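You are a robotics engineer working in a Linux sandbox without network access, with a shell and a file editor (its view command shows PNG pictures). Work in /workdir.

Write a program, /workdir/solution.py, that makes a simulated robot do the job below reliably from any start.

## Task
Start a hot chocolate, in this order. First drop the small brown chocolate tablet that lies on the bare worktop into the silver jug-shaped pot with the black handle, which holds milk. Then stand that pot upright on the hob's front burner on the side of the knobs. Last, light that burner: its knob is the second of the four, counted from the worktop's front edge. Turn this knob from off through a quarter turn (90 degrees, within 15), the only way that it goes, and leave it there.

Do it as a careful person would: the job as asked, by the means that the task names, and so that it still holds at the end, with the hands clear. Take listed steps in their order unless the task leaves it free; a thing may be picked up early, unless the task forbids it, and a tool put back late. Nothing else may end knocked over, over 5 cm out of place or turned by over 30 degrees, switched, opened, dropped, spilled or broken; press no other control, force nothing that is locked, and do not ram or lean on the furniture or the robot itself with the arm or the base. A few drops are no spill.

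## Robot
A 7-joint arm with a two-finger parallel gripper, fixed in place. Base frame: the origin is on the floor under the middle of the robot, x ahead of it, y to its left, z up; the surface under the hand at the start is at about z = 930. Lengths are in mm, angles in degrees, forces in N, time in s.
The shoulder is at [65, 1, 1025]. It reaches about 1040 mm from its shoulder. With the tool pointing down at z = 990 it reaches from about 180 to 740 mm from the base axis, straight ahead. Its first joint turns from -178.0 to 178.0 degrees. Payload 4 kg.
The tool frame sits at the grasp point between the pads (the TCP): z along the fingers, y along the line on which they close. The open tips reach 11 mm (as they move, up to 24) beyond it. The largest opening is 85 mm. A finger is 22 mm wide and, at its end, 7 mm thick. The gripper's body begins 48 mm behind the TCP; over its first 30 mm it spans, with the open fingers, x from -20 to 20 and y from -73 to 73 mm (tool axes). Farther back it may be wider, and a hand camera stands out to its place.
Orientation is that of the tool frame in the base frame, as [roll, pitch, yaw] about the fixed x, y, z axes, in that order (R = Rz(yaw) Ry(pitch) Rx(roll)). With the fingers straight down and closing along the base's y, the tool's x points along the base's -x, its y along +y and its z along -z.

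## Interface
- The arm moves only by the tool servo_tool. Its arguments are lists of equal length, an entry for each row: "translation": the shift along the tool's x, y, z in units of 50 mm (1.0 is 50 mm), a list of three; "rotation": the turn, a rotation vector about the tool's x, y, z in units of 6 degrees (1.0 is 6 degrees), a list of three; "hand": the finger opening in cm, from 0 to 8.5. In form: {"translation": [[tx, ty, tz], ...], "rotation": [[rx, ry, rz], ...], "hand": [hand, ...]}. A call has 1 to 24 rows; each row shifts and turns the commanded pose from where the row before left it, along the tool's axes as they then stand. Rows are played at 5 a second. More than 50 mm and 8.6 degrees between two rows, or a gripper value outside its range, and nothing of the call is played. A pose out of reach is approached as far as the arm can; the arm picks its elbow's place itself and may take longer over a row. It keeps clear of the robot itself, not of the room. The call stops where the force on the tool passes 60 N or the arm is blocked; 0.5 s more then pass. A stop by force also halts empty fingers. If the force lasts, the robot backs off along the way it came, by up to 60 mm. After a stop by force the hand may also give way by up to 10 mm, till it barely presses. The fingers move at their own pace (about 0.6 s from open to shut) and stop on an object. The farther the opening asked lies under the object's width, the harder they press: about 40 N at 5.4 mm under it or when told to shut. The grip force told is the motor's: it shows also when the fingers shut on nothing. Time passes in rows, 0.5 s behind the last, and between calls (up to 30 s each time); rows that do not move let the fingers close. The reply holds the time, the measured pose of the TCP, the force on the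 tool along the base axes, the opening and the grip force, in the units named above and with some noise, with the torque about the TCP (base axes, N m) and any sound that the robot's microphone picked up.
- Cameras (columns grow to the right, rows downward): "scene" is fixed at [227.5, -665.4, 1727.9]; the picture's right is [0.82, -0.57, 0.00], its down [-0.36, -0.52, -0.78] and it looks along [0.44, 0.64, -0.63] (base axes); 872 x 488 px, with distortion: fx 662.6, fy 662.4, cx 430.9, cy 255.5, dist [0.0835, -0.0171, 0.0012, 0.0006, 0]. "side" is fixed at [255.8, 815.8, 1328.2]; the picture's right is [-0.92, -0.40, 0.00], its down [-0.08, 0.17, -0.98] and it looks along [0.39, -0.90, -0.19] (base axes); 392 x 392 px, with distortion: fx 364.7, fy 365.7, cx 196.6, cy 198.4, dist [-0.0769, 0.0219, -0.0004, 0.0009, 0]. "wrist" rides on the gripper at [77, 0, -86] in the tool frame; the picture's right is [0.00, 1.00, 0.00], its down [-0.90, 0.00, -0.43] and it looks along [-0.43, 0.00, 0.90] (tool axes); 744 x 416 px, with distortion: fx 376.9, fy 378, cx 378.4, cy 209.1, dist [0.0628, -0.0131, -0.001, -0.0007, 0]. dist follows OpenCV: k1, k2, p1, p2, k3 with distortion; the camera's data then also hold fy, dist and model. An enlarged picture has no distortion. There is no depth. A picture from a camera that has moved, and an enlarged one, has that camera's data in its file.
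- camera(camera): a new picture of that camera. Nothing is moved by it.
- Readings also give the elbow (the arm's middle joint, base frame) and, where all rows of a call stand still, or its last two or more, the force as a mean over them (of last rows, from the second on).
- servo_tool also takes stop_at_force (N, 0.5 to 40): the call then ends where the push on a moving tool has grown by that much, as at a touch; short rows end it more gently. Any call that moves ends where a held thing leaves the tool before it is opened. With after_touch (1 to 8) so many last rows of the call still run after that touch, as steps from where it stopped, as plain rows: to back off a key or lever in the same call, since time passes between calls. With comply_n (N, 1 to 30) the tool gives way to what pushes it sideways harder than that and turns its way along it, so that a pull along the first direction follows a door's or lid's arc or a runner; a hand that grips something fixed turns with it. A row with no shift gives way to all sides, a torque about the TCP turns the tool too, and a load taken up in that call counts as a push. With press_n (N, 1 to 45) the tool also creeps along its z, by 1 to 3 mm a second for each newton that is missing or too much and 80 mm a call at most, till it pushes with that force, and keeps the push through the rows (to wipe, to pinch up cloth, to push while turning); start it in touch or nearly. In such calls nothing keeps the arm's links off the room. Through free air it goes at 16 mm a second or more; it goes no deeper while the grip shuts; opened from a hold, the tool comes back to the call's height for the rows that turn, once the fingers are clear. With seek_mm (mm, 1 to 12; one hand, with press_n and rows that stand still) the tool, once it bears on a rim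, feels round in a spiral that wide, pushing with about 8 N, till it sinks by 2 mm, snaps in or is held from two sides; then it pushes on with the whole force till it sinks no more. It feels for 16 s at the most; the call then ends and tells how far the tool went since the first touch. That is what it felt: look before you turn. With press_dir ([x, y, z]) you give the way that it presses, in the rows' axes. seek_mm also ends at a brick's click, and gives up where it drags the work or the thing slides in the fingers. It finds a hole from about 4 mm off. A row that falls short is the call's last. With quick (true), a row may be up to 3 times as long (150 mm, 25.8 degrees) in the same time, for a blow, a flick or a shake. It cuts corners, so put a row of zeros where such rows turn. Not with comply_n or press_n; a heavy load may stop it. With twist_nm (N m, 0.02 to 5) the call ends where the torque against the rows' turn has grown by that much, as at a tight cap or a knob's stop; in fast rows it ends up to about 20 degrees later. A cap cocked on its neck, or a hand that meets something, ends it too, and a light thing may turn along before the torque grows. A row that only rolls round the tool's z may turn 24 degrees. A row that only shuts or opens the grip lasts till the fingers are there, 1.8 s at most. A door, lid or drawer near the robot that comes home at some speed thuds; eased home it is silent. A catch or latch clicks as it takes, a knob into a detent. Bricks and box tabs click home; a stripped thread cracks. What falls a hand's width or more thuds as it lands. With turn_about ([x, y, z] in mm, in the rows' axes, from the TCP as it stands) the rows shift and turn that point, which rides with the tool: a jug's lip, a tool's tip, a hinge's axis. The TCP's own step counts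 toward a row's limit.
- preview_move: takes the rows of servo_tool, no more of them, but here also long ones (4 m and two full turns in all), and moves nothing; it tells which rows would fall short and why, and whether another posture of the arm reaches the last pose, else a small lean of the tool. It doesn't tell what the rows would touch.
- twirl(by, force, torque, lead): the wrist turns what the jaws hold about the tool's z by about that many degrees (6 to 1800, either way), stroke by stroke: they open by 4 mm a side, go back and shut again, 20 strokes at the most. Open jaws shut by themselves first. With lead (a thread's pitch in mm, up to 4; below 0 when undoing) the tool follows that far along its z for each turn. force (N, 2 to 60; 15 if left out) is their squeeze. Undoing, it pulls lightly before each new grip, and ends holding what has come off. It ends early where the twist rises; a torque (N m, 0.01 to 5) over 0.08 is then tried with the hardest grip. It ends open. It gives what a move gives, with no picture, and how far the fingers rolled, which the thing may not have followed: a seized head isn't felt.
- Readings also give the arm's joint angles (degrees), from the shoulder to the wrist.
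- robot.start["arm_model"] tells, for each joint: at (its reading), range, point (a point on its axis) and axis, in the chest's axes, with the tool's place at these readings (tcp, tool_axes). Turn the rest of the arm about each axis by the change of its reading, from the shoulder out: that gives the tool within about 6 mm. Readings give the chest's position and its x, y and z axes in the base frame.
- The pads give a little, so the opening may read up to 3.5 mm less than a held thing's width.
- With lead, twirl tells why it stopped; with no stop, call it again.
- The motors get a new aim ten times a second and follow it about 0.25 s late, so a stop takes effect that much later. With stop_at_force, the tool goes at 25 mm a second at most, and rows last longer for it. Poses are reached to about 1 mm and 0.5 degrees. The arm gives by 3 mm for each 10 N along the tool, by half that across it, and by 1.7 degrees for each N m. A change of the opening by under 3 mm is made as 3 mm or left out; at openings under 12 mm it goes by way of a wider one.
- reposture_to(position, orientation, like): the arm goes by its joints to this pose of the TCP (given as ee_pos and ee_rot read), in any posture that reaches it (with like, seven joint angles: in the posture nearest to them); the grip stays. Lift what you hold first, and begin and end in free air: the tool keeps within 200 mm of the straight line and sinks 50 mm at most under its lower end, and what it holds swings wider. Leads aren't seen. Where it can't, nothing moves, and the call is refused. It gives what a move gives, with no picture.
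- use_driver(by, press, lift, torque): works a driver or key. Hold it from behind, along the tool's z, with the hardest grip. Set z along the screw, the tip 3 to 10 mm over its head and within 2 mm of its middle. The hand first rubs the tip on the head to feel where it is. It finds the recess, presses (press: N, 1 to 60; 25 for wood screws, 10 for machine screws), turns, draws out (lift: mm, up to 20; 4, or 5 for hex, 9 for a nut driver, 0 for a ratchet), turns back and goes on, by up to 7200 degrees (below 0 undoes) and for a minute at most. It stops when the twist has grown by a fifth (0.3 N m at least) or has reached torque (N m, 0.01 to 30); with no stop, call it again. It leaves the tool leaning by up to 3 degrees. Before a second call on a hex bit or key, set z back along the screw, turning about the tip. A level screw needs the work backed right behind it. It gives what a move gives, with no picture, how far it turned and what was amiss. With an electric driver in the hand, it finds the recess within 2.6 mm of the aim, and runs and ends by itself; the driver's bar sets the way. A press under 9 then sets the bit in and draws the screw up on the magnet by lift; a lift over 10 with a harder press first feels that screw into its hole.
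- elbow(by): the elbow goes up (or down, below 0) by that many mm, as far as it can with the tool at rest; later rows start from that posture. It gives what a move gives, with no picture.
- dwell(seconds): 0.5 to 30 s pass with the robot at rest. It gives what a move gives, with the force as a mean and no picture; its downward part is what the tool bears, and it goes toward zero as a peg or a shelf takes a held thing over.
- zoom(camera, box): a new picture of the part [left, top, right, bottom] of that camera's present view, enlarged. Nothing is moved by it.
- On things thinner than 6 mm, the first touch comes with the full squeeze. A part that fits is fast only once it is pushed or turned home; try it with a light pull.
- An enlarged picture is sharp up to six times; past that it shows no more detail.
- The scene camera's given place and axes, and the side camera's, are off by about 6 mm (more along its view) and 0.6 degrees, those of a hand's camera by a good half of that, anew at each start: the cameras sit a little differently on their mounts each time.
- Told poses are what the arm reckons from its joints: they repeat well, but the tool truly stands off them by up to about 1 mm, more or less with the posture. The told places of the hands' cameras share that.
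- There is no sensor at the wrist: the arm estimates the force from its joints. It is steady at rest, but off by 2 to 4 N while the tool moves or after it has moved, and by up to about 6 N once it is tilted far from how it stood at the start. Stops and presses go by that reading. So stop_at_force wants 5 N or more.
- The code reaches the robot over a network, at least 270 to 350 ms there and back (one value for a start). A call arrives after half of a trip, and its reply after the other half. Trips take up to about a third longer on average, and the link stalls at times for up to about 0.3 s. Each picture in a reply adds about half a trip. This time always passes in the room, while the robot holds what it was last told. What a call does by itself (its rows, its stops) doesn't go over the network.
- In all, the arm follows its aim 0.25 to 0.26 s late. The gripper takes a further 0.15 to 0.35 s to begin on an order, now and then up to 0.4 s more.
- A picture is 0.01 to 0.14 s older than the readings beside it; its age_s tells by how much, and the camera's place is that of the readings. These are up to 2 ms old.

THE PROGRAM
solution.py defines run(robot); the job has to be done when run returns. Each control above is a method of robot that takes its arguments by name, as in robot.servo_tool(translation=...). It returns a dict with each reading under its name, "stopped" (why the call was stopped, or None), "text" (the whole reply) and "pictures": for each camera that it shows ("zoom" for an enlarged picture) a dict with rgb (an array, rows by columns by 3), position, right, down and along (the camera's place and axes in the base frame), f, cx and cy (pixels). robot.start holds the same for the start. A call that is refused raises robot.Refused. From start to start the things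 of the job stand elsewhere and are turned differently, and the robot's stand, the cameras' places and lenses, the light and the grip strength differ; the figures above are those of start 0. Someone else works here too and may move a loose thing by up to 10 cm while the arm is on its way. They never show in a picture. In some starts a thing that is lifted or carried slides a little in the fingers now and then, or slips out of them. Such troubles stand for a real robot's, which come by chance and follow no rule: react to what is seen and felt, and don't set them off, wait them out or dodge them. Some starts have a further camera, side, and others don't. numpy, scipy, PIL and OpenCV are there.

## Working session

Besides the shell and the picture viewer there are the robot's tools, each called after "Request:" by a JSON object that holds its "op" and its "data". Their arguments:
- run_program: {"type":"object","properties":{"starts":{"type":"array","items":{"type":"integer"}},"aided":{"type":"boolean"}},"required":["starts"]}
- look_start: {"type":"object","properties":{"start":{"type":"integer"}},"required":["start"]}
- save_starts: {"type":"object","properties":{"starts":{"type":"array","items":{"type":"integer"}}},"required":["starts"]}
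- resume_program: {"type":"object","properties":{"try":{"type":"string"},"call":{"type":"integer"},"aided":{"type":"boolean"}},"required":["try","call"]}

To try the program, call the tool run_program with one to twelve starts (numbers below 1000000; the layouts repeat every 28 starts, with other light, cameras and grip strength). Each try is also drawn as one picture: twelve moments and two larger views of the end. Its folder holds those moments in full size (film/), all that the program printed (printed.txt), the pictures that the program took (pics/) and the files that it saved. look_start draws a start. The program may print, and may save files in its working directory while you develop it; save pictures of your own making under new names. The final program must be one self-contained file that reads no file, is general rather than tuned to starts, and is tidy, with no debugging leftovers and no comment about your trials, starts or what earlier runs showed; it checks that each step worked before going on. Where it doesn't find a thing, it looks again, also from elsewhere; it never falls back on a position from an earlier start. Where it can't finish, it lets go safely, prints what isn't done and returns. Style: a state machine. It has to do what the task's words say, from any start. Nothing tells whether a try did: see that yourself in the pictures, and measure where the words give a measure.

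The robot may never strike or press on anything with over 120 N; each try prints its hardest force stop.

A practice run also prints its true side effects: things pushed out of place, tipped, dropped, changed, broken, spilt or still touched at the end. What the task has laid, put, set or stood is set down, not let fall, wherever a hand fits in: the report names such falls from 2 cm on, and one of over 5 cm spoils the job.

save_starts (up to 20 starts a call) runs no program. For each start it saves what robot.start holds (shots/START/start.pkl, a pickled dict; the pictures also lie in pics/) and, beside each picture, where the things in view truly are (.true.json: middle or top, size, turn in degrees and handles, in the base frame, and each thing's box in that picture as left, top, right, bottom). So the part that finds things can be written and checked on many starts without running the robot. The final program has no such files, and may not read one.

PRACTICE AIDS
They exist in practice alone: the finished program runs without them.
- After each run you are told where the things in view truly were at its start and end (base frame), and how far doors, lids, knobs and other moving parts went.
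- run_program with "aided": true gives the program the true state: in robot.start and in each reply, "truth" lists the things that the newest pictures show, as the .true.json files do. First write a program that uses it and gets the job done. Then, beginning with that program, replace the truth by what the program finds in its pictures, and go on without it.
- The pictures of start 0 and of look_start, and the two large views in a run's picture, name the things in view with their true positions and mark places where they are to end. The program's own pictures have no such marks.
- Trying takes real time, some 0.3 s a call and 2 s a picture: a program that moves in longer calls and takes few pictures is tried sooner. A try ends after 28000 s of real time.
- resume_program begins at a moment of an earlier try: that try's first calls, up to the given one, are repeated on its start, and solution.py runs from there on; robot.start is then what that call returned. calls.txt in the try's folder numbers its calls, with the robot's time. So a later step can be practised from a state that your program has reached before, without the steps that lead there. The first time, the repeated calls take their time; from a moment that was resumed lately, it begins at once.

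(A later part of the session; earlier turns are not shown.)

```bash
cd /workdir && cat src/c_motion.py src/d_plan.py; cat hp2.py
```

```text
# ---------------------------------------------------------------- poses and clearance

def make_poses(at, spin, lean):
    at, lean = np.atleast_2d(at), np.atleast_2d(lean)
    poses = np.zeros((max(len(at), np.size(spin), len(lean)), 6))
    poses[:, :3], poses[:, 3], poses[:, 4:] = at, spin, lean
    return poses


def lean_rotation(lean):
    return Rotation.from_rotvec(lean[..., [1, 0, 0]] * [1, -1, 0], degrees=True)


def tool_axes(poses):
    spin = Rotation.from_rotvec(poses[..., 3:4] * [0, 0, 1], degrees=True)
    return (lean_rotation(poses[..., 4:]) * spin).as_matrix() * [1, -1, -1]


def backed_off(poses, distance):
    moved = poses.copy()
    moved[..., :3] -= distance * tool_axes(poses)[..., 2]
    return moved


def drawn_in(poses, distance):
    """The poses moved level toward the robot."""
    moved = poses.copy()
    moved[..., :2] -= distance * heading(outward(poses))
    return moved


def turned_about(pose, xy, angle):
    """The pose carried rigidly round a vertical axis."""
    turn = about_z(angle)[:2, :2]
    return np.r_[xy + turn @ (pose[:2] - xy), pose[2], pose[3] + angle, turn @ pose[4:]]


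def outward(points):
    return bearing(np.asarray(points)[..., :2] - SHOULDER[:2])


def effort(a, b):
    """The length of a move, with a degree counted as 3 mm."""
    return np.linalg.norm((a - b) * [1, 1, 1, 3, 3, 3], axis=-1)


def between(a, b, spacing=15.0):
    return np.linspace(a, b, int(effort(a, b) / spacing) + 2)


def hand_spheres(opening):
    """The hand as spheres (x, y, z, radius) in the tool frame, the four finger spheres first."""
    half = opening / 2
    paired = [(0, half + 2, 8, 11), (0, half + 5, -12, 12), (0, 0.6 * half + 20, -38, 17),
              (0, 0.2 * half + 44, -60, 20), (55, 25, -150, 25)]
    single = [(0, 0, -80, 38), (0, 0, -115, 42), (0, 0, -160, 46), (0, 0, -210, 46), (0, 0, -260, 46),
              (0, 0, -WRIST_TO_TCP, 52), (85, 0, -95, 25), (-55, 0, -105, 28)]
    return np.array([(x, side * y, z, r) for x, y, z, r in paired for side in (1, -1)] + single)


def arm_shape(poses):
    """Wrist and elbow places with the elbow up, and the degrees left before a joint's limit."""
    axes = tool_axes(poses)
    along = axes[..., 2]
    wrist = poses[:, :3] - WRIST_TO_TCP * along
    span = np.linalg.norm(wrist - SHOULDER, axis=1, keepdims=True)
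    ahead = (wrist - SHOULDER) / span
    above = unit([0, 0, 1] - ahead * ahead[:, 2:])
    rise = np.arccos(np.clip((UPPER_ARM ** 2 + span ** 2 - FOREARM ** 2) / (2 * UPPER_ARM * span), -1, 1))
    elbow = SHOULDER + UPPER_ARM * (ahead * np.cos(rise) + above * np.sin(rise))
    forearm = unit(wrist - elbow)
    bend = np.degrees(np.arccos(np.clip(np.sum(forearm * unit(elbow - SHOULDER), 1), -1, 1)))
    pitch = np.degrees(np.arccos(np.clip(np.sum(forearm * along, 1), -1, 1)))
    roll = np.degrees(np.arctan2(np.sum(forearm * axes[..., 1], 1), np.sum(forearm * axes[..., 0], 1)))
    nominal = poses[:, 3] - outward(wrist)
    roll = nominal + wrap(roll - nominal)
    slack = np.min([bend - 27, 138 - bend, pitch - 18, 113 - pitch, 160 - np.abs(roll)], axis=0)
    return wrist, elbow, slack


def box_distance(points, boxes):
    outside = np.maximum(boxes[:, 0] - points[..., None, :], points[..., None, :] - boxes[:, 1])
    return (np.linalg.norm(np.maximum(outside, 0), axis=-1) + np.minimum(outside.max(-1), 0)).min(-1)


def pot_distance(points, pot):
    radial = np.linalg.norm(points[..., :2] - pot.xy, axis=-1)
    gaps = []
    for radius, top in ((64, 80), (56, POT_HEIGHT)):
        side, over = radial - radius, points[..., 2] - pot.foot - top
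        gaps.append(np.hypot(np.maximum(side, 0), np.maximum(over, 0)) + np.minimum(np.maximum(side, over), 0))
    gaps.append(np.linalg.norm(points[..., None, :] - pot.handle_points(), axis=-1).min(-1) - 11)
    return np.min(gaps, axis=0)


class Room:
    """What the arm has to keep clear of, and ways round it. A pot not yet found may be anywhere."""

    def __init__(self):
        self.hob = None
        self.pot = None

    def clearance(self, poses, opening, fingers=True, pot=True):
        """The least gap to anything at each pose; negative also where the arm does not reach."""
        poses = np.atleast_2d(poses)
        spheres = hand_spheres(opening)[0 if fingers else 4:]
        wrist, elbow, slack = arm_shape(poses)
        hand = poses[:, None, :3] + np.einsum("nij,kj->nki", tool_axes(poses), spheres[:, :3])
        links = [wrist + (elbow - wrist) * share for share in np.linspace(0.2, 1, 5)]
        points = np.concatenate([hand, np.stack(links, 1)], 1)
        gaps = np.full(points.shape[:2], 200.0)
        if self.hob is not None:
            gaps = np.minimum(gaps, box_distance(self.hob.from_base(points), np.r_[FURNITURE, SURFACES]))
        if self.pot is None:
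            gaps = np.minimum(gaps, points[..., 2] - WORKTOP_Z - POT_HEIGHT)
        elif pot:
            gaps = np.minimum(gaps, pot_distance(points, self.pot))
        gap = (gaps - np.r_[spheres[:, 3], [50.0] * len(links)]).min(1)
        return np.where(slack < 0, np.minimum(gap, slack), gap)

    def overhead(self, pose, opening):
        """Clear poses above and inward of a pose, the nearest first."""
        top = self.pot.mouth[2] if self.pot is not None else WORKTOP_Z + POT_HEIGHT
        heights = {max(pose[2], z) for z in (1060.0, top + 50, top + 75)}
        back, lean, z = combinations(range(0, 301, 60), range(0, 41, 10), sorted(heights))
        way = heading(outward(pose))
        poses = make_poses(np.c_[pose[:2] - back[:, None] * way, z], pose[3], lean[:, None] * way)
        poses = poses[self.clearance(poses, opening) > 20]
        return poses[np.argsort(effort(poses, pose))]

    def route(self, start, goal, opening):
        """Waypoints of a short, clear way from start to goal; a narrow way only if there is no other."""
        for margin in (18.0, 6.0):
            waypoints = self.shortest_way(start, goal, opening, margin)
            if waypoints:
                return waypoints
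        raise NoWay("there is no clear way for the arm")

    def shortest_way(self, start, goal, opening, margin):
        ends = np.array([start, goal])
        end_gaps = self.clearance(ends, opening)

        def free(a, b):
            poses = between(a, b)
            near_ends = [gap - 3 + 0.05 * effort(poses, end) for gap, end in zip(end_gaps, ends)]
            return np.all(self.clearance(poses, opening) > np.minimum(np.min(near_ends, axis=0), margin))

        if free(start, goal):
            return [goal]
        hubs = make_poses(HOME[:3], np.linspace(start[3], goal[3], 3), (0, 0))
        retreats = [drawn_in(backed_off(ends, distance * (1 - level)), distance * level)
                    for distance, level in combinations((40, 90, 150, 220), (0, 0.25, 0.5, 1)).T]
        nodes = np.vstack([ends, hubs] + retreats + [self.overhead(end, opening)[:40] for end in ends])
        queue, reached = [(0.0, 0.0, [0])], set()
        while queue:
            _, spent, path = heapq.heappop(queue)
            last = path[-1]
            if last in reached or (last and not free(nodes[path[-2]], nodes[last])):
                continue
            if last == 1:
                return list(nodes[path[1:]])
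            reached.add(last)
            costs = spent + effort(nodes, nodes[last]) + 20
            for node in set(range(len(nodes))) - reached:
                heapq.heappush(queue, (costs[node] + effort(nodes[node], goal), costs[node], path + [node]))
        return None


# ---------------------------------------------------------------- moving

class Arm:
    """Moves the tool through poses and keeps the newest readings."""

    def __init__(self, robot, room):
        self.robot = robot
        self.room = room
        self.reading = robot.start
        self.asked_opening = min(self.width, FULL_OPEN)

    @property
    def position(self):
        return np.array(self.reading["ee_pos"], float)

    @property
    def axes(self):
        return Rotation.from_euler("xyz", self.reading["ee_rot"], degrees=True).as_matrix()

    @property
    def width(self):
        return self.reading["grip_width"]

    @property
    def force(self):
        return np.array(self.reading["force"], float)

    @property
    def pose(self):
        axes = self.axes
        lean = unit(axes[:2, 2]) * np.degrees(np.arccos(np.clip(-axes[2, 2], -1, 1)))
        spin = bearing(lean_rotation(lean).inv().apply(axes[:, 0]))
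        nominal = outward(self.position) + self.reading["joint angles"][6]
        return np.r_[self.position, nominal + wrap(spin - nominal), lean]

    def play(self, poses, **options):
        """One call of the servo through these poses, a row for each."""
        places = np.vstack([self.position, poses[:, :3]])
        frames = np.concatenate([[self.axes], tool_axes(poses)])
        shifts = np.einsum("nji,nj->ni", frames[:-1], np.diff(places, axis=0))
        turns = Rotation.from_matrix(frames[:-1].transpose(0, 2, 1) @ frames[1:]).as_rotvec(degrees=True)
        self.reading = self.robot.servo_tool(
            translation=(shifts / 50).tolist(), rotation=(turns / 6).tolist(),
            hand=[self.asked_opening / 10] * len(poses), **options)
        return self.reading["stopped"]

    def follow(self, waypoints, step=40.0, turn=7.5, **options):
        """Go through the waypoints, easing in and out. Returns why it stopped, or None."""
        path = np.vstack([self.pose, waypoints])
        legs = np.diff(path, axis=0)
        turning = np.hypot(legs[:, 3], np.linalg.norm(legs[:, 4:], axis=1)) * 1.1
        marks = np.r_[0, np.cumsum(np.maximum(np.linalg.norm(legs[:, :3], axis=1) / step, turning / turn) + 1e-6)]
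        ends = np.linspace(0, marks[-1], int(marks[-1] / 22) + 2)
        for begin, end in zip(ends, ends[1:]):
            count = int(np.ceil(end - begin)) + 2
            pace = np.minimum(np.minimum(np.arange(1, count + 1), np.arange(count, 0, -1)), 3)
            stations = begin + (end - begin) * np.cumsum(pace) / pace.sum()
            stopped = self.play(np.stack([np.interp(stations, marks, column) for column in path.T], 1), **options)
            if stopped:
                return stopped
        return None

    def move(self, waypoints, **options):
        """Follow waypoints in free air, where any stop or shortfall is trouble."""
        stopped = self.follow(waypoints, **options)
        if stopped:
            raise Trouble(f"the arm was stopped ({stopped})")
        if np.linalg.norm(self.position - np.atleast_2d(waypoints)[-1][:3]) > 15:
            raise Trouble("the arm fell short of its aim")

    def travel(self, goal, **options):
        self.move(self.room.route(self.pose, goal, max(self.width, self.asked_opening)), **options)

    def grip(self, opening):
        """Set the fingers with the arm at rest and return the width that they end at."""
        self.asked_opening = opening
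        self.reading = self.robot.servo_tool(
            translation=[[0, 0, 0]] * 3, rotation=[[0, 0, 0]] * 3, hand=[opening / 10] * 3)
        return self.width

    def rest(self, seconds=0.5):
        self.reading = self.robot.dwell(seconds=seconds)

    def unfold(self):
        """Draw back from the worktop and take the elbow-up posture that the planning assumes."""
        lifted = self.pose
        lifted[2] = max(lifted[2], HOME[2] - 30)
        inward = lifted.copy()
        inward[:3] = np.r_[HOME[0] * unit(lifted[:2]), HOME[2]]
        self.follow([lifted, inward])
        orientation = Rotation.from_matrix(tool_axes(HOME)).as_euler("xyz", degrees=True)
        self.reading = self.robot.reposture_to(
            position=HOME[:3].tolist(), orientation=orientation.tolist(), like=HOME_JOINTS)


# ---------------------------------------------------------------- choosing poses

RIM_GRIP_DEPTH = 20.0
RIM_OPENING = 40.0
RIM_SAG = 3.0
CARRY_GAP = 36.0
KNOB_OPENING = 36.0


def cheapest(poses, cost, gap, what, least=2.0, plenty=25.0):
    """The clear pose of least cost; a narrow gap counts as cost too."""
    if not np.any(gap > least):
        raise NoWay(f"no clear pose {what}")
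    return poses[np.argmin(np.where(gap > least, cost + 2 * np.maximum(plenty - gap, 0), np.inf))]


def viewing_pose(room, target, distance, spin, opening, spin_range=0, aside=0):
    """A pose whose fingers point at the target from about that distance, or pass it by aside."""
    lean, extra, swing = combinations(range(0, 56, 5), (0, -20, 30, 60), np.linspace(-spin_range, spin_range, 5))
    poses = make_poses(target, spin + swing, lean[:, None] * heading(outward(target)))
    poses[:, :2] -= aside * heading(spin + swing)
    poses = backed_off(poses, (distance + extra)[:, None])
    cost = lean + np.abs(extra) + 0.2 * np.abs(swing)
    return cheapest(poses, cost, room.clearance(poses, opening), "to look from", least=12.0, plenty=30.0)


def survey_poses(ahead):
    """Poses near the robot and high up, from which the hand camera overlooks the worktop."""
    return [make_poses(np.append(470 * heading(way), 1220), way, lean * heading(way))[0]
            for way in (ahead, ahead - 45, ahead + 45) for lean in (54, 32)]


def tablet_grasp(room, tablet, present_spin):
    """The grasp pose, and the width of the tablet between the fingers."""
    quarter, skew, tilt, roll = combinations(range(-4, 5), (0, -8, 8, -16, 16), range(-50, 51, 5), (0, -6, 6))
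    spin = wrap(tablet.yaw) + 90 * quarter + skew
    lean = tilt[:, None] * heading(spin) + roll[:, None] * heading(spin + 90)
    width = np.where(quarter % 2 == 0, tablet.size[1], tablet.size[0])
    poses = make_poses(tablet.centre, spin, lean)
    slant = np.radians(np.abs(tilt))
    lowest = 22 * np.cos(slant) + 11 * np.sin(slant) + 25 * np.sin(np.radians(np.abs(roll)))
    height = lowest + 3 - tablet.size[2] / 2
    poses = backed_off(poses, np.minimum(height / np.cos(slant), 16)[:, None])
    poses[:, 2] = tablet.centre[2] + height
    usable = arm_shape(poses)[2] > 0
    poses, width = poses[usable], width[usable]
    cost = (np.abs(tilt) + 3 * np.abs(roll) + 1.5 * np.abs(skew) + 0.15 * np.abs(spin - present_spin))[usable]
    cost += 1.5 * (width - tablet.size[1])
    opening = tablet.size[0] + 24
    gap = np.min([room.clearance(poses, opening, fingers=False), room.clearance(backed_off(poses, 35), opening),
                  room.clearance(backed_off(poses, 80), opening)], axis=0)
    best = cheapest(np.c_[poses, width], cost, gap, "to take the tablet", plenty=18.0)
    return best[:6], best[6]


def rim_grip(pot_xy, foot, side, hand, flare):
    """The pose that pinches the pot's wall at the bearing side; hand (1 or -1) picks the camera's side."""
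    side = np.atleast_1d(side)
    radius = RIM_RADIUS - 0.5 - RIM_GRIP_DEPTH * np.tan(np.radians(RIM_FLARE))
    at = np.c_[pot_xy + radius * heading(side), np.full(len(side), foot + POT_HEIGHT - RIM_GRIP_DEPTH)]
    spin = outward(at) + wrap(side + 90 * hand - outward(at))
    return make_poses(at, spin, -flare * heading(side))


def carry_poses(start, from_xy, to_xy, turn):
    """The tool's poses while the held pot moves level from one place to another and turns."""
    poses = np.array([turned_about(start, from_xy, turn * share) for share in np.linspace(0, 1, 12)])
    poses[:, :2] += np.linspace(0, 1, 12)[:, None] * (to_xy - from_xy)
    return poses


def knob_turn(room, at, start_angle, end_angle):
    """The poses in which the shut fingers turn the knob's blade from one angle to another."""
    options = []
    for flip, lean, way in combinations((0, -180, 180), range(0, 25, 3), (0, -30, 30, -60, 60)).T:
        spins = room.hob.yaw + flip + np.linspace(start_angle, end_angle, 7)
        height = KNOB_DISC_Z + SHUT_TIP + 2 + 11 * np.sin(np.radians(lean))
        lean_to = heading(outward(at) + way)
        place = np.append(at - lean_to * (height - KNOB_TOP_Z + 7) * np.tan(np.radians(lean)), height)
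        poses = make_poses(place, spins, lean * lean_to)
        gap = min(room.clearance(poses, KNOB_OPENING, fingers=False).min(),
                  room.clearance(backed_off(poses[[0, -1]], 50), KNOB_OPENING).min())
        options.append((poses, 2 * lean + 0.05 * abs(way), gap))
    poses, cost, gap = (np.array(column) for column in zip(*options))
    return cheapest(poses, cost, gap, "to turn the knob")


def pot_plan(room, pot, present_spin):
    """Where to pinch the rim, and how far to turn the pot on its way to the burner."""
    hob = room.hob
    knob_bearing = hob.yaw + bearing(TARGET_KNOB)
    options = []
    for offset, hand in combinations(range(-90, 91, 10), (1, -1)).T:
        side = outward(pot.xy) + 180 + offset
        grasp = rim_grip(pot.xy, pot.foot, side, hand, RIM_FLARE)
        if abs(wrap(side - pot.handle)) < 40:
            continue
        pick_gap = room.clearance(np.r_[grasp, backed_off(grasp, 60)], RIM_OPENING, pot=False).min()
        lifted = rim_grip(pot.xy, GRATE_Z + CARRY_GAP, side, hand, RIM_FLARE + RIM_SAG)[0]
        for end_offset in range(-60, 61, 10):
            turn = wrap(outward(hob.xy) - outward(pot.xy)) + end_offset - offset
            gap = room.clearance(carry_poses(lifted, pot.xy, hob.xy, turn), 0, pot=False).min()
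            handle_off_knob = abs(wrap(pot.handle + turn - knob_bearing))
            cost = (0.3 * abs(offset) + 0.6 * abs(end_offset) + 0.1 * abs(turn)
                    + 0.05 * abs(grasp[0, 3] - present_spin) + max(70 - handle_off_knob, 0))
            options.append((np.r_[grasp[0], turn], cost, min(gap, pick_gap)))
    plans, cost, gap = (np.array(column) for column in zip(*options))
    best = cheapest(plans, cost, gap, "to carry the pot")
    return best[:6], best[6]
from vt import *
from hp import nominal
import sys
RI,RO,BZ,BR=51.5,54.5,48.,63.
def field(view,HP=4,EPS=0.02):
    shade=cv2.GaussianBlur(np.log(view.rgb+20),(0,0),1.2)
    gy,gx=np.gradient(shade-cv2.GaussianBlur(shade,(0,0),HP),axis=(0,1))
    z=((gx+1j*gy)**2).mean(2)
    return z/(np.abs(z)+EPS**2)*view.clear
def along(view,F,pts,tan):
    px=view.project(pts);t=unit(view.project(pts+.1*tan)-px);t=(t[...,0]+1j*t[...,1])**2
    seen=view.sample(view.clear,px)>.99
    return -(view.sample(F[0],px)*t.real+view.sample(F[1],px)*t.imag)*seen,seen
def pot_parts(view,F,origin,frames,full=False):
    res=[];P=[]
    for radius in (RI,RO):
        ring,tan=circle(radius,POT_HEIGHT,72)
        pts=origin[:,None]+np.einsum('hij,nj->hni',frames,ring);e,seen=along(view,F,pts,np.einsum('hij,nj->hni',frames,tan))
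        res.append(e.sum(1)/np.maximum(seen.sum(1),36));P.append(pts[seen])
    c=origin+frames[:,:,2]*BZ;s=c-view.position;d=np.linalg.norm(s,axis=1,keepdims=True);s/=d
    u=unit(-frames[:,:,2]+s*np.sum(frames[:,:,2]*s,1,keepdims=True));w=np.cross(s,u)
    ca,sa=heading(np.linspace(-80,80,24)).T
    rad=ca[None,:,None]*u[:,None]+sa[None,:,None]*w[:,None];tan=-sa[None,:,None]*u[:,None]+ca[None,:,None]*w[:,None]
    pts=(c-s*BR**2/d)[:,None]+rad*(BR*np.sqrt(1-(BR/d)**2))[:,None]
    e,seen=along(view,F,pts,tan);res.append(e.sum(1)/np.maximum(seen.sum(1),18));P.append(pts[seen])
    return (np.array(res),P) if full else np.array(res)
def fit(view,tcp,axes,foot0,frame0,**kw):
    pivot=np.array([0,0,15.]);z=field(view,**kw)
    Fs={b:[cv2.GaussianBlur(p.astype(np.float32),(0,0),b)*np.sqrt(b) for p in (z.real,z.imag)] for b in (5.,1.5)}
    def pose(t):
        R=Rotation.from_rotvec(t[:,3:],degrees=True).as_matrix()
        o=pivot+np.einsum('hij,hj->hi',R,foot0+t[:,:3]-pivot)
        return tcp+o@axes.T,axes@R@frame0
    SP=np.array([4,2,1e3,5,12,7.])
    def score(t,blur):
        r=pot_parts(view,Fs[blur],*pose(t))
        return r[0]+r[1]+.6*r[2]-.012*np.sum((t/SP)**2,1)
    fits=[]
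    for s in (0,12,24,36):
        b=climb(lambda t:score(t,5.),[0,0,s,0,0,0],[2,1,6,2,5,4],6,250)
        b=climb(lambda t:score(t,1.5),b,[1,.5,2,1,2,1.5],6,120)
        fits.append((score(b[None],1.5)[0],b))
    fits.sort(key=lambda f:-f[0])
    o,f=pose(fits[0][1][None])
    return fits,o[0],f[0],pot_parts(view,Fs[1.5],o,f,True),z
if __name__=='__main__':
  shifts=pickle.load(open('shift.pkl','rb'));kw=eval('dict(%s)'%(sys.argv[1] if len(sys.argv)>1 else ''))
  ims=[];lab=[]
  for d in dev(runs='runs/010_*')+dev(['gripped','lifted','carried']):
    s=int(d['file'].split('start')[1].split('/')[0])
    sh=wd('009_start25',[9])[0]['shift'] if s==25 else shifts[d['name'].split(':')[0]]
    v=mkview(d,sh);a=darm(d);t0=time.time()
    if d['label']=='gripped' or d['name'].endswith('01_held'): foot0,frame0=nominal(d,20 if s==25 else 12)
    fits,o,f,(r,P),z=fit(v,a.position,a.axes,foot0,frame0,**kw)
    T=d['truth']['chocolate pot'];tilt=np.degrees(np.arccos(f[2,2]))
    print(d['name'],'%.2f'%fits[0][0],np.round(r[:,0],2).tolist(),fits[0][1].round(),'zerr %.1f tilt %.0f/%.0f'%((o+83*f[:,2])[2]-T['centre'][2],tilt,T['tilt']),((o+83*f[:,2])[:2]-tpot(d).xy).round(),[(round(x[0],2),round(x[1][2])) for x in fits[1:] if abs(x[1][2]-fits[0][1][2])>6][:1],flush=True)
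    im=bgr(d) if len(ims)%8 else cv2.cvtColor((np.abs(z)*255).astype(np.uint8),cv2.COLOR_GRAY2BGR)
    for p,c in zip(P,((0,0,255),(0,255,0),(255,0,0))): draw(im,v,p,c,1.5)
    ims.append(im);lab.append(d['name'])
  mont(ims[:3]+ims[8::4],3,'v/show.png',.7,lab[:3]+lab[8::4])
```

```bash
cd /workdir && cat hp.py | head -40; cat data.py; cat vt.py; cat lg.py; cat ed.py; cat mkexp.py exp_base.py exp1.py; cat build.py; ls runs
```

```text
from vt import *
def held_points(points, pinch, axes, trials):
    """points (n,3) or (h,n,3) of the pot as gripped, moved by each trial (shift, turn in tool axes)"""
    turn = Rotation.from_rotvec(trials[:, 3:] @ axes.T, degrees=True).as_matrix()
    return turn, pinch + trials[:, :3] @ axes.T
def pot_parts(view, origin, frames, blur, full=False):
    """origin (h,3): middle of the pot's foot; frames (h,3,3)"""
    def place(points): return origin[:,None]+np.einsum('hij,nj->hni',frames,points)
    res=[];P=[]
    for radius in (RI,RO):
        ring,tan=circle(radius,POT_HEIGHT,60)
        pts=place(ring);out,along,seen=view.steps(pts,np.einsum('hij,nj->hni',frames,tan),blur)
        e=edge_likeness(np.maximum(out,0) if radius==RI else out,along)
        res.append(e.sum(1)/np.maximum(seen.sum(1),30));P.append(pts[seen])
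    # belly as a sphere
    c=origin+frames[:,:,2]*BZ;s=c-view.position;d=np.linalg.norm(s,axis=1,keepdims=True);s/=d
    u=unit(-frames[:,:,2]+s*np.sum(frames[:,:,2]*s,1,keepdims=True));w=np.cross(s,u)
    ca,sa=heading(np.linspace(-75,75,24)).T
    rad=ca[None,:,None]*u[:,None]+sa[None,:,None]*w[:,None];tan=-sa[None,:,None]*u[:,None]+ca[None,:,None]*w[:,None]
    pts=(c-s*BR**2/d)[:,None]+rad*(BR*np.sqrt(1-(BR/d)**2))[:,None]
    out,along,seen=view.steps(pts,tan,blur);res.append(edge_likeness(out,along).sum(1)/np.maximum(seen.sum(1),18));P.append(pts[seen])
    return (np.array(res),P) if full else np.array(res)
RI,RO,BZ,BR=51.,55.,48.,63.
def fit(view,tcp,axes,foot0,frame0,full=False):
    """foot0, frame0: the pot's foot and axes in the tool frame as gripped"""
    pivot=np.array([0,0,15.])
    def pose(t):
        R=Rotation.from_rotvec(t[:,3:],degrees=True).as_matrix()
        o=pivot+np.einsum('hij,hj->hi',R,foot0+t[:,:3]-pivot)
        return tcp+o@axes.T,axes@R@frame0
    SP=np.array([4,1.5,1e3,4,12,6.])
    def score(t,blur):
        r=pot_parts(view,*pose(t),blur)
        return r[0]+r[1]+.6*r[2]-.02*np.sum((t/SP)**2,1)
    fits=[]
    for s in (0,12,24,36):
        b=climb(lambda t:score(t,5.),[0,0,s,0,0,0],[2,1,6,2,6,3],5,200)
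        b=climb(lambda t:score(t,2.),b,[1,.5,2,1,2,1.5],5,120)
        fits.append((score(b[None],2.)[0],b))
    fits.sort(key=lambda f:-f[0])
import glob,pickle,numpy as np,cv2
def dev(label=None,runs='runs/00[5-9]_start*'):
    out=[]
    for f in sorted(glob.glob(runs+'/v*.pkl')):
        if label is None or f[:-4].split('_')[-1] in (label if isinstance(label,(list,tuple)) else [label]):
            d=pickle.load(open(f,'rb'));d['file']=f;d['name']=f.split('/')[1].replace('_start','s')[1:]+':'+f.split('/')[-1][1:-4];out.append(d)
    return out
def shot(s,cam='scene'):
    from camlib import truth
    p=pickle.load(open(f'shots/{s}/start.pkl','rb'))
    return dict(pic=p['pictures'][cam],truth=truth(s),name=f'shot{s}',reading=p,cam=cam,label='start')
def bgr(d): return np.ascontiguousarray(d['pic']['rgb'][:,:,::-1])
def wd(run,nums=None):
    out=[]
    for f in sorted(glob.glob(f'runs/{run}/w*.pkl')):
        n=int(f.split('/')[-1][1:-4])
        if nums is None or n in nums:
            d=pickle.load(open(f,'rb'));d['n']=n;d['label']='tabheld' if d['held']=='tablet' else '';d['name']=f.split('/')[1].replace('_start','s')+f':{n}';out.append(d)
    return sorted(out,key=lambda d:d['n'])
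import numpy as np,pickle,time
exec(''.join(open(f'src/{n}.py').read() for n in ('a_head','b_vision','c_motion','d_plan')))
from data import *
from scipy.optimize import minimize
from mont import mont
np.set_printoptions(precision=1,suppress=True,linewidth=200)
def thob(d):
    b=d['truth']['front right burner'];return Hob(np.array(b['top'][:2]),wrap(b['yaw']+180))
def tpot(d):
    p=d['truth']['chocolate pot'];return Pot(np.array(p['centre'][:2])+23.3*heading(p['yaw']),p['foot_top_z'][0],wrap(p['yaw']+180))
def ttab(d):
    t=d['truth']['chocolate tablet'];return Tablet(np.array(t['centre']),t['yaw'],TABLET_SIZES[0])
def darm(d):
    class R: start=d['reading']
    return Arm(R,None)
def mkview(d,shift=(0,0,0)):
    v=View(d['pic'],shift if d['cam']=='wrist' else (0,0,0));a=darm(d);sp=hand_spheres(a.width)
    if d['cam']=='wrist': sp=sp[:8]+[0,0,0,3]
    if d['label'] in('over','in','tabheld'): sp=np.r_[sp,[[0,0,14,24]]]
    v.hide(a.position+sp[:,:3]@a.axes.T,sp[:,3]);return v
def draw(im,v,pts,col,r=1,k=1):
    for u in v.project(np.asarray(pts,float).reshape(-1,3)):
        if abs(u).max()<5000: cv2.circle(im,tuple(int(round(x*16)) for x in (u+.5)*k-.5),int(r*16),col,-1,cv2.LINE_AA,4)
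    return im
import sys,re
for run in sys.argv[1:]:
    print('==',run)
    t=open(f'runs/{run}/log.txt').read()
    t=re.sub(r'np\.float64\(([^)]*)\)',r'\1',t).replace('array','')
    t=re.sub(r'(-?\d+\.\d{3,})(e[-+]\d+)?',lambda m:'%.1f'%float(m.group(0)),t)
    t=re.sub(r'; the commanded pose.*?(got|one)','',t).replace('the force on the tool changed by as much as was asked','touch')
    t=re.sub(r'[ ]{2,}',' ',t).replace('handle_seen=','').replace('foot=','').replace('handle=','')
    last=None
    for l in t.split('\n'):
        a,_,b=l.partition('|')
        print(a.rstrip()+(' |'+b if b!=last else ''));last=b
def sub(f,a,b,n=1):
    f='src/'+f+'.py';s=open(f).read();assert s.count(a)==n,(f,a,s.count(a));open(f,'w').write(s.replace(a,b))
def cut(f,a,b,new):
    f='src/'+f+'.py';s=open(f).read();i=s.index(a);j=s.index(b,i);open(f,'w').write(s[:i]+new+s[j:])
import sys
s=''.join(open(f'src/{n}.py').read() for n in ('a_head','b_vision','c_motion','d_plan'))+open('exp_base.py').read()+open(sys.argv[1]).read()
compile(s,'x','exec');open('solution.py','w').write(s)

import pickle
class Dev:
    def __init__(s,robot):
        s.robot=robot;s.room=Room();s.arm=Arm(robot,s.room);s.n=0;s.known={}
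    def take(s,r):
        for x in r.get('truth',[]): s.known[x['name']]=x
    def log(s,*a):
        l=s.arm.reading;s.take(l);p=s.known.get('chocolate pot',{})
        with open('log.txt','a') as f: print(*a,'t',l['t'],s.arm.pose.round(1).tolist(),'F',l['force'],l['ft_torque'],'w',l['grip_width'],l['grasp_force'],(l['stopped'] or '')[:50],l.get('heard',''),'POT',p.get('centre'),p.get('yaw'),'tilt',p.get('tilt'),p.get('foot_top_z'),file=f)
    def see(s,cam,label):
        r=s.robot.camera(camera=cam);s.take(r);s.n+=1
        pickle.dump(dict(pic=r['pictures'][cam],truth=dict(s.known),label=label,cam=cam,reading={k:v for k,v in s.arm.reading.items() if k not in('pictures','truth')}),open(f'v{s.n:02d}_{label}.pkl','wb'))
def run(robot):
    s=Dev(robot);arm=s.arm;arm.asked_opening=0
    g=arm.pose;xy=np.array([464.2,-191.]);burner=np.array([645.,205.])
    s.see('wrist','held');s.log('start')
    lifted=g+[0,0,86,0,0,0];lifted[4:]*=14/11
    arm.follow([lifted],step=15);s.see('wrist','held');s.log('lifted')
    P=carry_poses(lifted,xy,burner,64.7)
    for k in (2,4,6,8,10,11):
        st=arm.follow(P[k-1:k+1] if k<11 else P[k:],step=22,turn=5);s.see('wrist','held');s.log('carry',k)
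        if st: break
import sys,re
s=''.join(open(f'src/{n}.py').read() for n in ('a_head','b_vision','c_motion','d_plan','e_job'))
if 'final' in sys.argv:
    s=''.join(l for l in s.splitlines(True) if not l.rstrip().endswith('#DEV'));s=re.sub(r'\n{4,}','\n\n\n',s)
open('solution.py','w').write(s);compile(s,'solution.py','exec');print(len(s.splitlines()),'lines')
003_start0
004_start0
005_start1
005_start3
005_start6
005_start7
006_start1
006_start10
006_start11
006_start2
006_start4
006_start5
006_start8
006_start9
007_start0
007_start2
007_start6
008_start12
008_start13
008_start14
008_start15
008_start16
008_start17
008_start18
008_start19
009_start20
009_start21
009_start22
009_start23
009_start24
009_start25
009_start26
009_start27
010_start25
```

```bash
cd /workdir && cat runs/009_start25/log.txt | cut -c1-260; cat runs/009_start25/calls.txt | cut -c1-200 | sed -n 20,60p; ls runs/009_start25 runs/010*; python hp2.py
```

```text
> unfold | t 0.0 [370.3, -49.8, 1129.0, -179.9, -0.1, -0.0] F [0.0, 0.0, 0.0] w 85.3 
> locate_hob | t 11.1 [339.9, -0.5, 1185.3, -0.2, -0.0, -0.1] F [-0.9, 0.8, 1.2] w 85.3 
  hob Hob(xy=array([643.660695  , 214.33201197]), yaw=np.float64(-0.6721117020666323)) [ 6.92190968e+02  8.87540976e+01 -1.36850415e+01 -6.72111702e-01
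  1.55195752e+02] | t 11.1 [339.9, -0.5, 1185.3, -0.2, -0.0, -0.1] F [-0.9, 0.8, 1.2] w 85.3 
  hob (Hob(xy=array([645.40390174, 205.01859831]), yaw=np.float64(-0.11818900696688076)), array([ 2.8805915 ,  0.81797224, -2.85512129])) [79.29710211 79.81892033] | t 27.9 [644.6, 83.0, 1146.1, -81.9, 14.9, 2.1] F [2.9, 1.1, 0.4] w 85.3 
> locate_pot | t 27.9 [644.6, 83.0, 1146.1, -81.9, 14.9, 2.1] F [2.9, 1.1, 0.4] w 85.3 
  pot Pot(xy=array([ 452.44529737, -186.1504568 ]), foot=930.0, handle=np.float64(-60.0), handle_seen=True) | t 27.9 [644.6, 83.0, 1146.1, -81.9, 14.9, 2.1] F [2.9, 1.1, 0.4] w 85.3 
  rim Pot(xy=array([ 461.57716457, -187.65877504]), foot=930.0, handle=np.float64(-61.5), handle_seen=True) [np.float64(1.2)] (np.float64(-61.5), np.float64(18.157519011929786), np.float64(2.65461477837781)) | t 38.2 [452.7, -185.8, 1186.5, -0.6, 0.0, 0.0] F [
> locate_tablet | t 38.2 [452.7, -185.8, 1186.5, -0.6, 0.0, 0.0] F [0.5, 2.8, -0.1] w 85.3 
  tablet Tablet(centre=array([ 604.49665002, -246.14053593,  940.        ]), yaw=np.float64(71.91830890865693), size=(36.0, 28.0, 20.0)) | t 38.2 [452.7, -185.8, 1186.5, -0.6, 0.0, 0.0] F [0.5, 2.8, -0.1] w 85.3 
> take_tablet | t 38.2 [452.7, -185.8, 1186.5, -0.6, 0.0, 0.0] F [0.5, 2.8, -0.1] w 85.3 
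  tablet Tablet(centre=array([ 617.19540885, -244.092758  ,  940.        ]), yaw=np.float64(250.33810255022743), size=(36.0, 28.0, 20.0)) 0.88 | t 44.5 [603.4, -245.7, 1004.5, 71.9, 0.0, -0.2] F [1.1, 0.1, 0.0] w 54.0 
> take_tablet | t 44.5 [603.4, -245.7, 1004.5, 71.9, 0.0, -0.2] F [1.1, 0.1, 0.0] w 54.0 
  tablet Tablet(centre=array([ 617.33438459, -244.31292146,  940.        ]), yaw=np.float64(70.89285820388875), size=(36.0, 28.0, 20.0)) 0.88 | t 46.9 [618.1, -243.8, 1004.9, 70.4, -0.2, 0.5] F [1.2, -0.3, -0.3] w 54.0 
> reach_over_pot | t 54.2 [617.5, -245.0, 980.2, 70.9, -0.2, -0.2] F [0.9, 0.4, -2.9] w 27.6 
  rim Pot(xy=array([ 463.56336883, -189.59313883]), foot=930.0, handle=np.float64(-108.99853340298648), handle_seen=False) [np.float64(1.18)] (np.float64(-60.0), np.float64(3.4892209379549737), np.float64(0.09456311986434487)) | t 56.9 [460.7, -188.2, 1161.8, 
> drop_tablet | t 56.9 [460.7, -188.2, 1161.8, 70.8, 0.3, 0.3] F [-0.2, -1.0, 0.5] w 27.6 
  released | t 63.5 [463.6, -189.3, 1083.3, 70.9, 0.1, -0.1] F [0.4, -0.5, 0.2] w 37.7  heard: thud
> check_tablet | t 65.3 [463.0, -190.3, 1152.0, 70.8, 0.1, 0.3] F [-1.1, -0.7, -1.1] w 37.7 
  rim Pot(xy=array([ 461.73839557, -190.26002981]), foot=930.0, handle=np.float64(-114.1401957236181), handle_seen=False) [np.float64(1.12)] (np.float64(-58.5), np.float64(4.917629618433623), np.float64(2.4335325347538657)) | t 66.7 [455.1, -213.3, 1182.5, 70.
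  in pot 0.75 | t 66.7 [455.1, -213.3, 1182.5, 70.8, 0.0, 0.4] F [1.1, 0.3, -0.6] w 37.7 
> take_pot | t 66.7 [455.1, -213.3, 1182.5, 70.8, 0.0, 0.4] F [1.1, 0.3, -0.6] w 37.7 
  rim Pot(xy=array([ 464.18025809, -190.99715331]), foot=930.0, handle=np.float64(-89.36516981937052), handle_seen=False) [np.float64(1.09)] (np.float64(-60.0), np.float64(3.380613961123536), np.float64(0.34128325470494925)) | t 70.2 [417.8, -145.0, 1145.7, 44
> carry_pot | t 76.9 [429.9, -155.7, 1072.6, 44.7, 7.9, -8.0] F [-0.1, 0.8, 0.5] w 2.8 
  lifted | t 79.3 [428.9, -155.9, 1158.7, 44.4, 9.5, -9.6] F [1.1, -0.4, -6.0] w 3.2 
> stand_pot | t 84.1 [598.9, 188.5, 1158.2, 109.4, 13.5, 4.3] F [0.0, -2.3, -1.9] w 4.3 
  touch | t 86.6 [599.3, 187.6, 1131.2, 109.4, 13.1, 4.5] F [1.5, -1.4, -1.5] w 0.0 stopped in row 9: the held thing left the tool; the commanded pose is now the measured one
> recover | t 89.0 [598.3, 188.5, 1110.3, 109.5, 13.6, 4.3] F [-0.1, -1.5, 0.3] w 0.0 
> locate_pot | t 95.5 [584.4, 183.9, 1170.5, 109.5, 13.7, 4.3] F [-1.4, 0.3, -1.0] w 28.0 
  pot Pot(xy=array([ 590.22867438, -478.90990398]), foot=930.0, handle=np.float64(-75.68607446233271), handle_seen=False) | t 111.9 [450.5, -184.4, 1261.5, 44.9, 4.4, -1.7] F [0.2, 1.0, 0.5] w 28.0 
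  rim None [np.float64(0.83)]  | t 116.1 [559.9, -453.4, 1179.9, -17.4, 18.3, -16.9] F [0.5, -0.1, -0.9] w 28.0 
> locate_pot | t 116.1 [559.9, -453.4, 1179.9, -17.4, 18.3, -16.9] F [0.5, -0.1, -0.9] w 28.0 
  pot Pot(xy=array([563.04988989, 254.0518915 ]), foot=980.0, handle=np.float64(69.62476092445249), handle_seen=False) | t 138.7 [408.1, 233.4, 1221.1, 30.1, 27.6, 16.0] F [0.4, -0.3, -1.6] w 28.0 
  rim None [np.float64(0.63)]  | t 142.8 [541.6, 244.0, 1234.4, 2.0, 13.6, 6.8] F [0.0, 1.0, -0.2] w 28.0 
> locate_pot | t 142.8 [541.6, 244.0, 1234.4, 2.0, 13.6, 6.8] F [0.0, 1.0, -0.2] w 28.0 
> recover | t 142.8 [541.6, 244.0, 1234.4, 2.0, 13.6, 6.8] F [0.0, 1.0, -0.2] w 28.0 
> locate_pot | t 144.9 [541.8, 243.6, 1234.2, 2.1, 13.6, 6.9] F [0.9, 1.2, -0.7] w 28.0 
  pot Pot(xy=array([563.03338172, 253.9886237 ]), foot=980.0, handle=np.float64(69.62440767546559), handle_seen=False) | t 144.9 [541.8, 243.6, 1234.2, 2.1, 13.6, 6.9] F [0.9, 1.2, -0.7] w 28.0 
  rim None [np.float64(0.58)]  | t 147.3 [540.4, 242.9, 1234.2, 1.6, 13.6, 6.8] F [1.7, 1.3, -1.0] w 28.0 
> locate_pot | t 147.3 [540.4, 242.9, 1234.2, 1.6, 13.6, 6.8] F [1.7, 1.3, -1.0] w 28.0 
  pot Pot(xy=array([563.02908718, 254.05545237]), foot=980.0, handle=np.float64(69.62587902139951), handle_seen=False) | t 182.4 [407.8, 233.9, 1220.3, 29.9, 28.1, 15.7] F [1.5, 1.5, 1.6] w 28.0 
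  rim None [np.float64(0.67)]  | t 186.6 [540.3, 243.8, 1233.8, 1.8, 13.1, 6.7] F [1.2, 1.7, 0.0] w 28.0 
> locate_pot | t 186.6 [540.3, 243.8, 1233.8, 1.8, 13.1, 6.7] F [1.2, 1.7, 0.0] w 28.0 
> recover | t 186.6 [540.3, 243.8, 1233.8, 1.8, 13.1, 6.7] F [1.2, 1.7, 0.0] w 28.0 
> locate_pot | t 188.6 [540.3, 243.4, 1233.9, 1.9, 13.2, 6.7] F [1.2, 1.5, 0.9] w 28.0 
  pot Pot(xy=array([562.92042882, 253.91592353]), foot=980.0, handle=np.float64(69.6287518907284), handle_seen=False) | t 188.6 [540.3, 243.4, 1233.9, 1.9, 13.2, 6.7] F [1.2, 1.5, 0.9] w 28.0 
  rim None [np.float64(0.6)]  | t 191.2 [541.3, 242.9, 1234.1, 1.9, 13.2, 6.7] F [0.7, 1.9, 0.7] w 28.0 
> locate_pot | t 191.2 [541.3, 242.9, 1234.1, 1.9, 13.2, 6.7] F [0.7, 1.9, 0.7] w 28.0 
> recover | t 226.2 [408.5, 234.0, 1220.3, 29.7, 28.3, 16.2] F [1.0, 0.8, 0.7] w 28.0 
> locate_pot | t 229.7 [408.4, 234.1, 1220.2, 29.7, 28.4, 16.3] F [1.4, 0.5, 0.9] w 28.0 
  pot Pot(xy=array([563.0213917 , 254.07557189]), foot=980.0, handle=np.float64(69.62664550445656), handle_seen=False) | t 229.7 [408.4, 234.1, 1220.2, 29.7, 28.4, 16.3] F [1.4, 0.5, 0.9] w 28.0 
  rim None [np.float64(0.68)]  | t 233.0 [541.3, 242.7, 1233.7, 1.9, 13.1, 6.6] F [0.4, 0.5, 1.5] w 28.0 
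20 56.9 s servo_tool
21 57.2 s camera
22 61.7 s servo_tool
23 63.5 s servo_tool
24 65.3 s servo_tool
25 66.7 s servo_tool
26 67.1 s camera
27 70.2 s servo_tool
28 70.5 s camera
29 74.9 s servo_tool
30 76.9 s servo_tool
31 79.3 s servo_tool
32 84.1 s servo_tool
33 86.6 s servo_tool
34 89.0 s servo_tool
35 90.3 s dwell
36 91.6 s dwell
37 93.3 s servo_tool
38 95.5 s servo_tool
39 95.9 s camera
40 101.0 s servo_tool
41 105.4 s servo_tool
42 105.7 s camera
43 111.9 s servo_tool
44 112.2 s camera
45 116.1 s servo_tool
46 116.4 s camera
47 119.9 s servo_tool
48 120.2 s camera
49 123.0 s servo_tool
50 123.3 s camera
51 127.0 s servo_tool
52 127.3 s camera
53 130.0 s servo_tool
54 130.3 s camera
55 135.6 s servo_tool
56 135.9 s camera
57 138.7 s servo_tool
58 139.0 s camera
59 139.9 s camera
60 142.8 s servo_tool
runs/009_start25:
calls.txt
film
film.png
log.txt
pics
printed.txt
solution.py
w01.pkl
w02.pkl
w03.pkl
w04.pkl
w05.pkl
w06.pkl
w07.pkl
w08.pkl
w09.pkl
w10.pkl
w11.pkl
w12.pkl
w13.pkl
w14.pkl
w15.pkl
w16.pkl
w17.pkl
w18.pkl
w19.pkl
w20.pkl
w21.pkl
w22.pkl
w23.pkl
w24.pkl
w25.pkl
w26.pkl
w27.pkl
w28.pkl
w29.pkl
w30.pkl
w31.pkl
w32.pkl
w33.pkl
w34.pkl
w35.pkl
w36.pkl
w37.pkl
w38.pkl
w39.pkl
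w40.pkl
w41.pkl
w42.pkl
w43.pkl
w44.pkl
w45.pkl
w46.pkl
w47.pkl
w48.pkl

runs/010_start25:
calls.txt
film
film.png
log.txt
pics
printed.txt
solution.py
v01_held.pkl
v02_held.pkl
v03_held.pkl
v04_held.pkl
v05_held.pkl
v06_held.pkl
v07_held.pkl
v08_held.pkl
10s25:01_held 1.17 [0.58, 0.42, 0.32] [ 2. -3. -6.  1.  1. -0.] zerr 4.8 tilt 1/0 [2. 5.] [(np.float64(1.08), 5)]
10s25:02_held 1.39 [0.67, 0.61, 0.22] [-1. -2. 28.  4.  1. -2.] zerr 5.4 tilt 2/1 [1. 4.] []
10s25:03_held 1.15 [0.54, 0.59, 0.18] [ 0. -1. 34. 12.  0.  1.] zerr 6.9 tilt 9/9 [1. 1.] [(np.float64(0.73), 48)]
10s25:04_held 1.08 [0.46, 0.55, 0.24] [ 2. -1. 33. 13.  0.  2.] zerr 7.8 tilt 10/9 [1. 2.] [(np.float64(0.94), 53)]
10s25:05_held 1.06 [0.56, 0.51, 0.17] [ 3.  2. 35. 14. -1.  4.] zerr 6.1 tilt 11/11 [3. 1.] [(np.float64(1.03), 45)]
10s25:06_held 1.18 [0.59, 0.64, 0.28] [  3.   1.  37.  19. -19.   3.] zerr 6.7 tilt 25/24 [-1.  2.] [(np.float64(0.62), 18)]
10s25:07_held 0.76 [0.35, 0.37, 0.11] [ 0. -1. 67. -1.  2.  9.] zerr -21.5 tilt 6/45 [42. 74.] [(np.float64(0.73), 39)]
10s25:08_held 0.83 [0.33, 0.32, 0.39] [  2.   2.  45.  -4.   6. -11.] zerr 6.0 tilt 9/54 [ 37. 120.] [(np.float64(0.76), 35)]
05s3:12_gripped 1.18 [0.6, 0.6, 0.07] [-4.  4. -2.  0.  0.  5.] zerr 2.2 tilt 1/0 [-1. -2.] [(np.float64(1.18), 6)]
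05s3:13_lifted 1.29 [0.56, 0.72, 0.02] [-3. -1.  5.  0. -1. -2.] zerr -2.7 tilt 3/1 [7. 2.] []
05s3:14_carried 1.68 [0.69, 0.75, 0.49] [-1.  4. -4. -3.  0.  0.] zerr 3.4 tilt 0/1 [-3. -3.] []
05s6:12_gripped 1.41 [0.58, 0.72, 0.21] [ 2. -2. -3.  1. -1.  2.] zerr 2.8 tilt 0/0 [-0. -0.] [(np.float64(0.93), 12)]
05s6:13_lifted 1.70 [0.83, 0.79, 0.14] [ 3.  0.  4. -1. -1.  3.] zerr -0.7 tilt 3/1 [ 0. -6.] []
05s6:14_carried 1.65 [0.74, 0.62, 0.59] [-1. -4. -5.  1.  2. -5.] zerr 4.4 tilt 2/2 [-0.  3.] [(np.float64(1.0), 13)]
05s7:12_gripped 1.30 [0.51, 0.67, 0.24] [-1.  3. -5. -1.  0. -1.] zerr 4.5 tilt 1/0 [-3. -1.] [(np.float64(1.17), 2)]
05s7:13_lifted 1.36 [0.56, 0.57, 0.47] [-2.  4. -5. -2.  2. -1.] zerr 5.2 tilt 2/1 [-4. -2.] [(np.float64(1.13), 2)]
05s7:14_carried 1.76 [0.7, 0.71, 0.62] [-1.  3.  0. -2.  2. -0.] zerr 3.5 tilt 3/3 [-2. -3.] []
06s10:12_gripped 1.39 [0.63, 0.75, 0.02] [-0.  0.  4.  2. -2.  3.] zerr -1.3 tilt 3/0 [4. 4.] [(np.float64(0.81), 14)]
06s10:13_lifted 1.59 [0.75, 0.61, 0.46] [ 2.  3. -4. -3.  1.  5.] zerr 3.5 tilt 1/1 [-0. -6.] [(np.float64(1.36), 5)]
06s10:14_carried 1.71 [0.74, 0.62, 0.62] [-0.  3.  7. -2.  2.  6.] zerr 4.2 tilt 1/2 [-1. -3.] []
06s2:12_gripped 1.21 [0.5, 0.64, 0.14] [-3. -1. -2.  1. -1. -3.] zerr 1.9 tilt 2/0 [-1.  0.] [(np.float64(1.15), 8)]
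06s2:13_lifted 1.44 [0.65, 0.48, 0.57] [ 3. -3. -5.  2. -0.  1.] zerr 3.5 tilt 0/1 [3. 3.] [(np.float64(1.27), 6)]
06s2:14_carried 1.32 [0.41, 0.52, 0.66] [-0. -1. -5.  3.  1. -0.] zerr 2.6 tilt 1/2 [-2.  2.] [(np.float64(0.92), 15)]
06s4:12_gripped 1.31 [0.45, 0.68, 0.44] [-1.  5. -4. -1.  2.  5.] zerr 3.8 tilt 1/0 [-5. -2.] [(np.float64(1.15), 6)]
06s4:13_lifted 1.12 [0.57, 0.48, 0.12] [-1.  0.  3.  1. -0.  2.] zerr 0.3 tilt 3/0 [ 5. -2.] []
06s4:14_carried 1.74 [0.63, 0.8, 0.6] [-2.  3. 14. -2.  0.  6.] zerr 2.7 tilt 1/1 [-2. -2.] []
06s5:12_gripped 1.26 [0.68, 0.5, 0.17] [-0.  2. -3. -1.  1.  5.] zerr 3.1 tilt 1/0 [ 1. -3.] [(np.float64(1.15), 6)]
06s5:13_lifted 1.55 [0.77, 0.54, 0.45] [ 2.  3. -5. -3.  1.  4.] zerr 4.6 tilt 0/1 [-0. -5.] []
06s5:14_carried 1.80 [0.68, 0.75, 0.69] [ 0.  3. -5. -2.  1.  6.] zerr 4.6 tilt 1/2 [-2. -5.] [(np.float64(1.01), 16)]
06s8:12_gripped 1.23 [0.65, 0.6, 0.02] [ 2.  3. -1.  1. -1.  5.] zerr 0.7 tilt 2/1 [ 2. -1.] [(np.float64(0.73), 14)]
06s8:13_lifted 1.52 [0.7, 0.62, 0.52] [-3.  4. -5. -3.  2. 15.] zerr 3.0 tilt 1/2 [ 1. -6.] [(np.float64(1.38), 2)]
06s8:14_carried 1.82 [0.72, 0.76, 0.68] [ 5.  3. -4. -3. -1.  4.] zerr 3.0 tilt 2/2 [-1. -5.] [(np.float64(1.05), 16)]
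```

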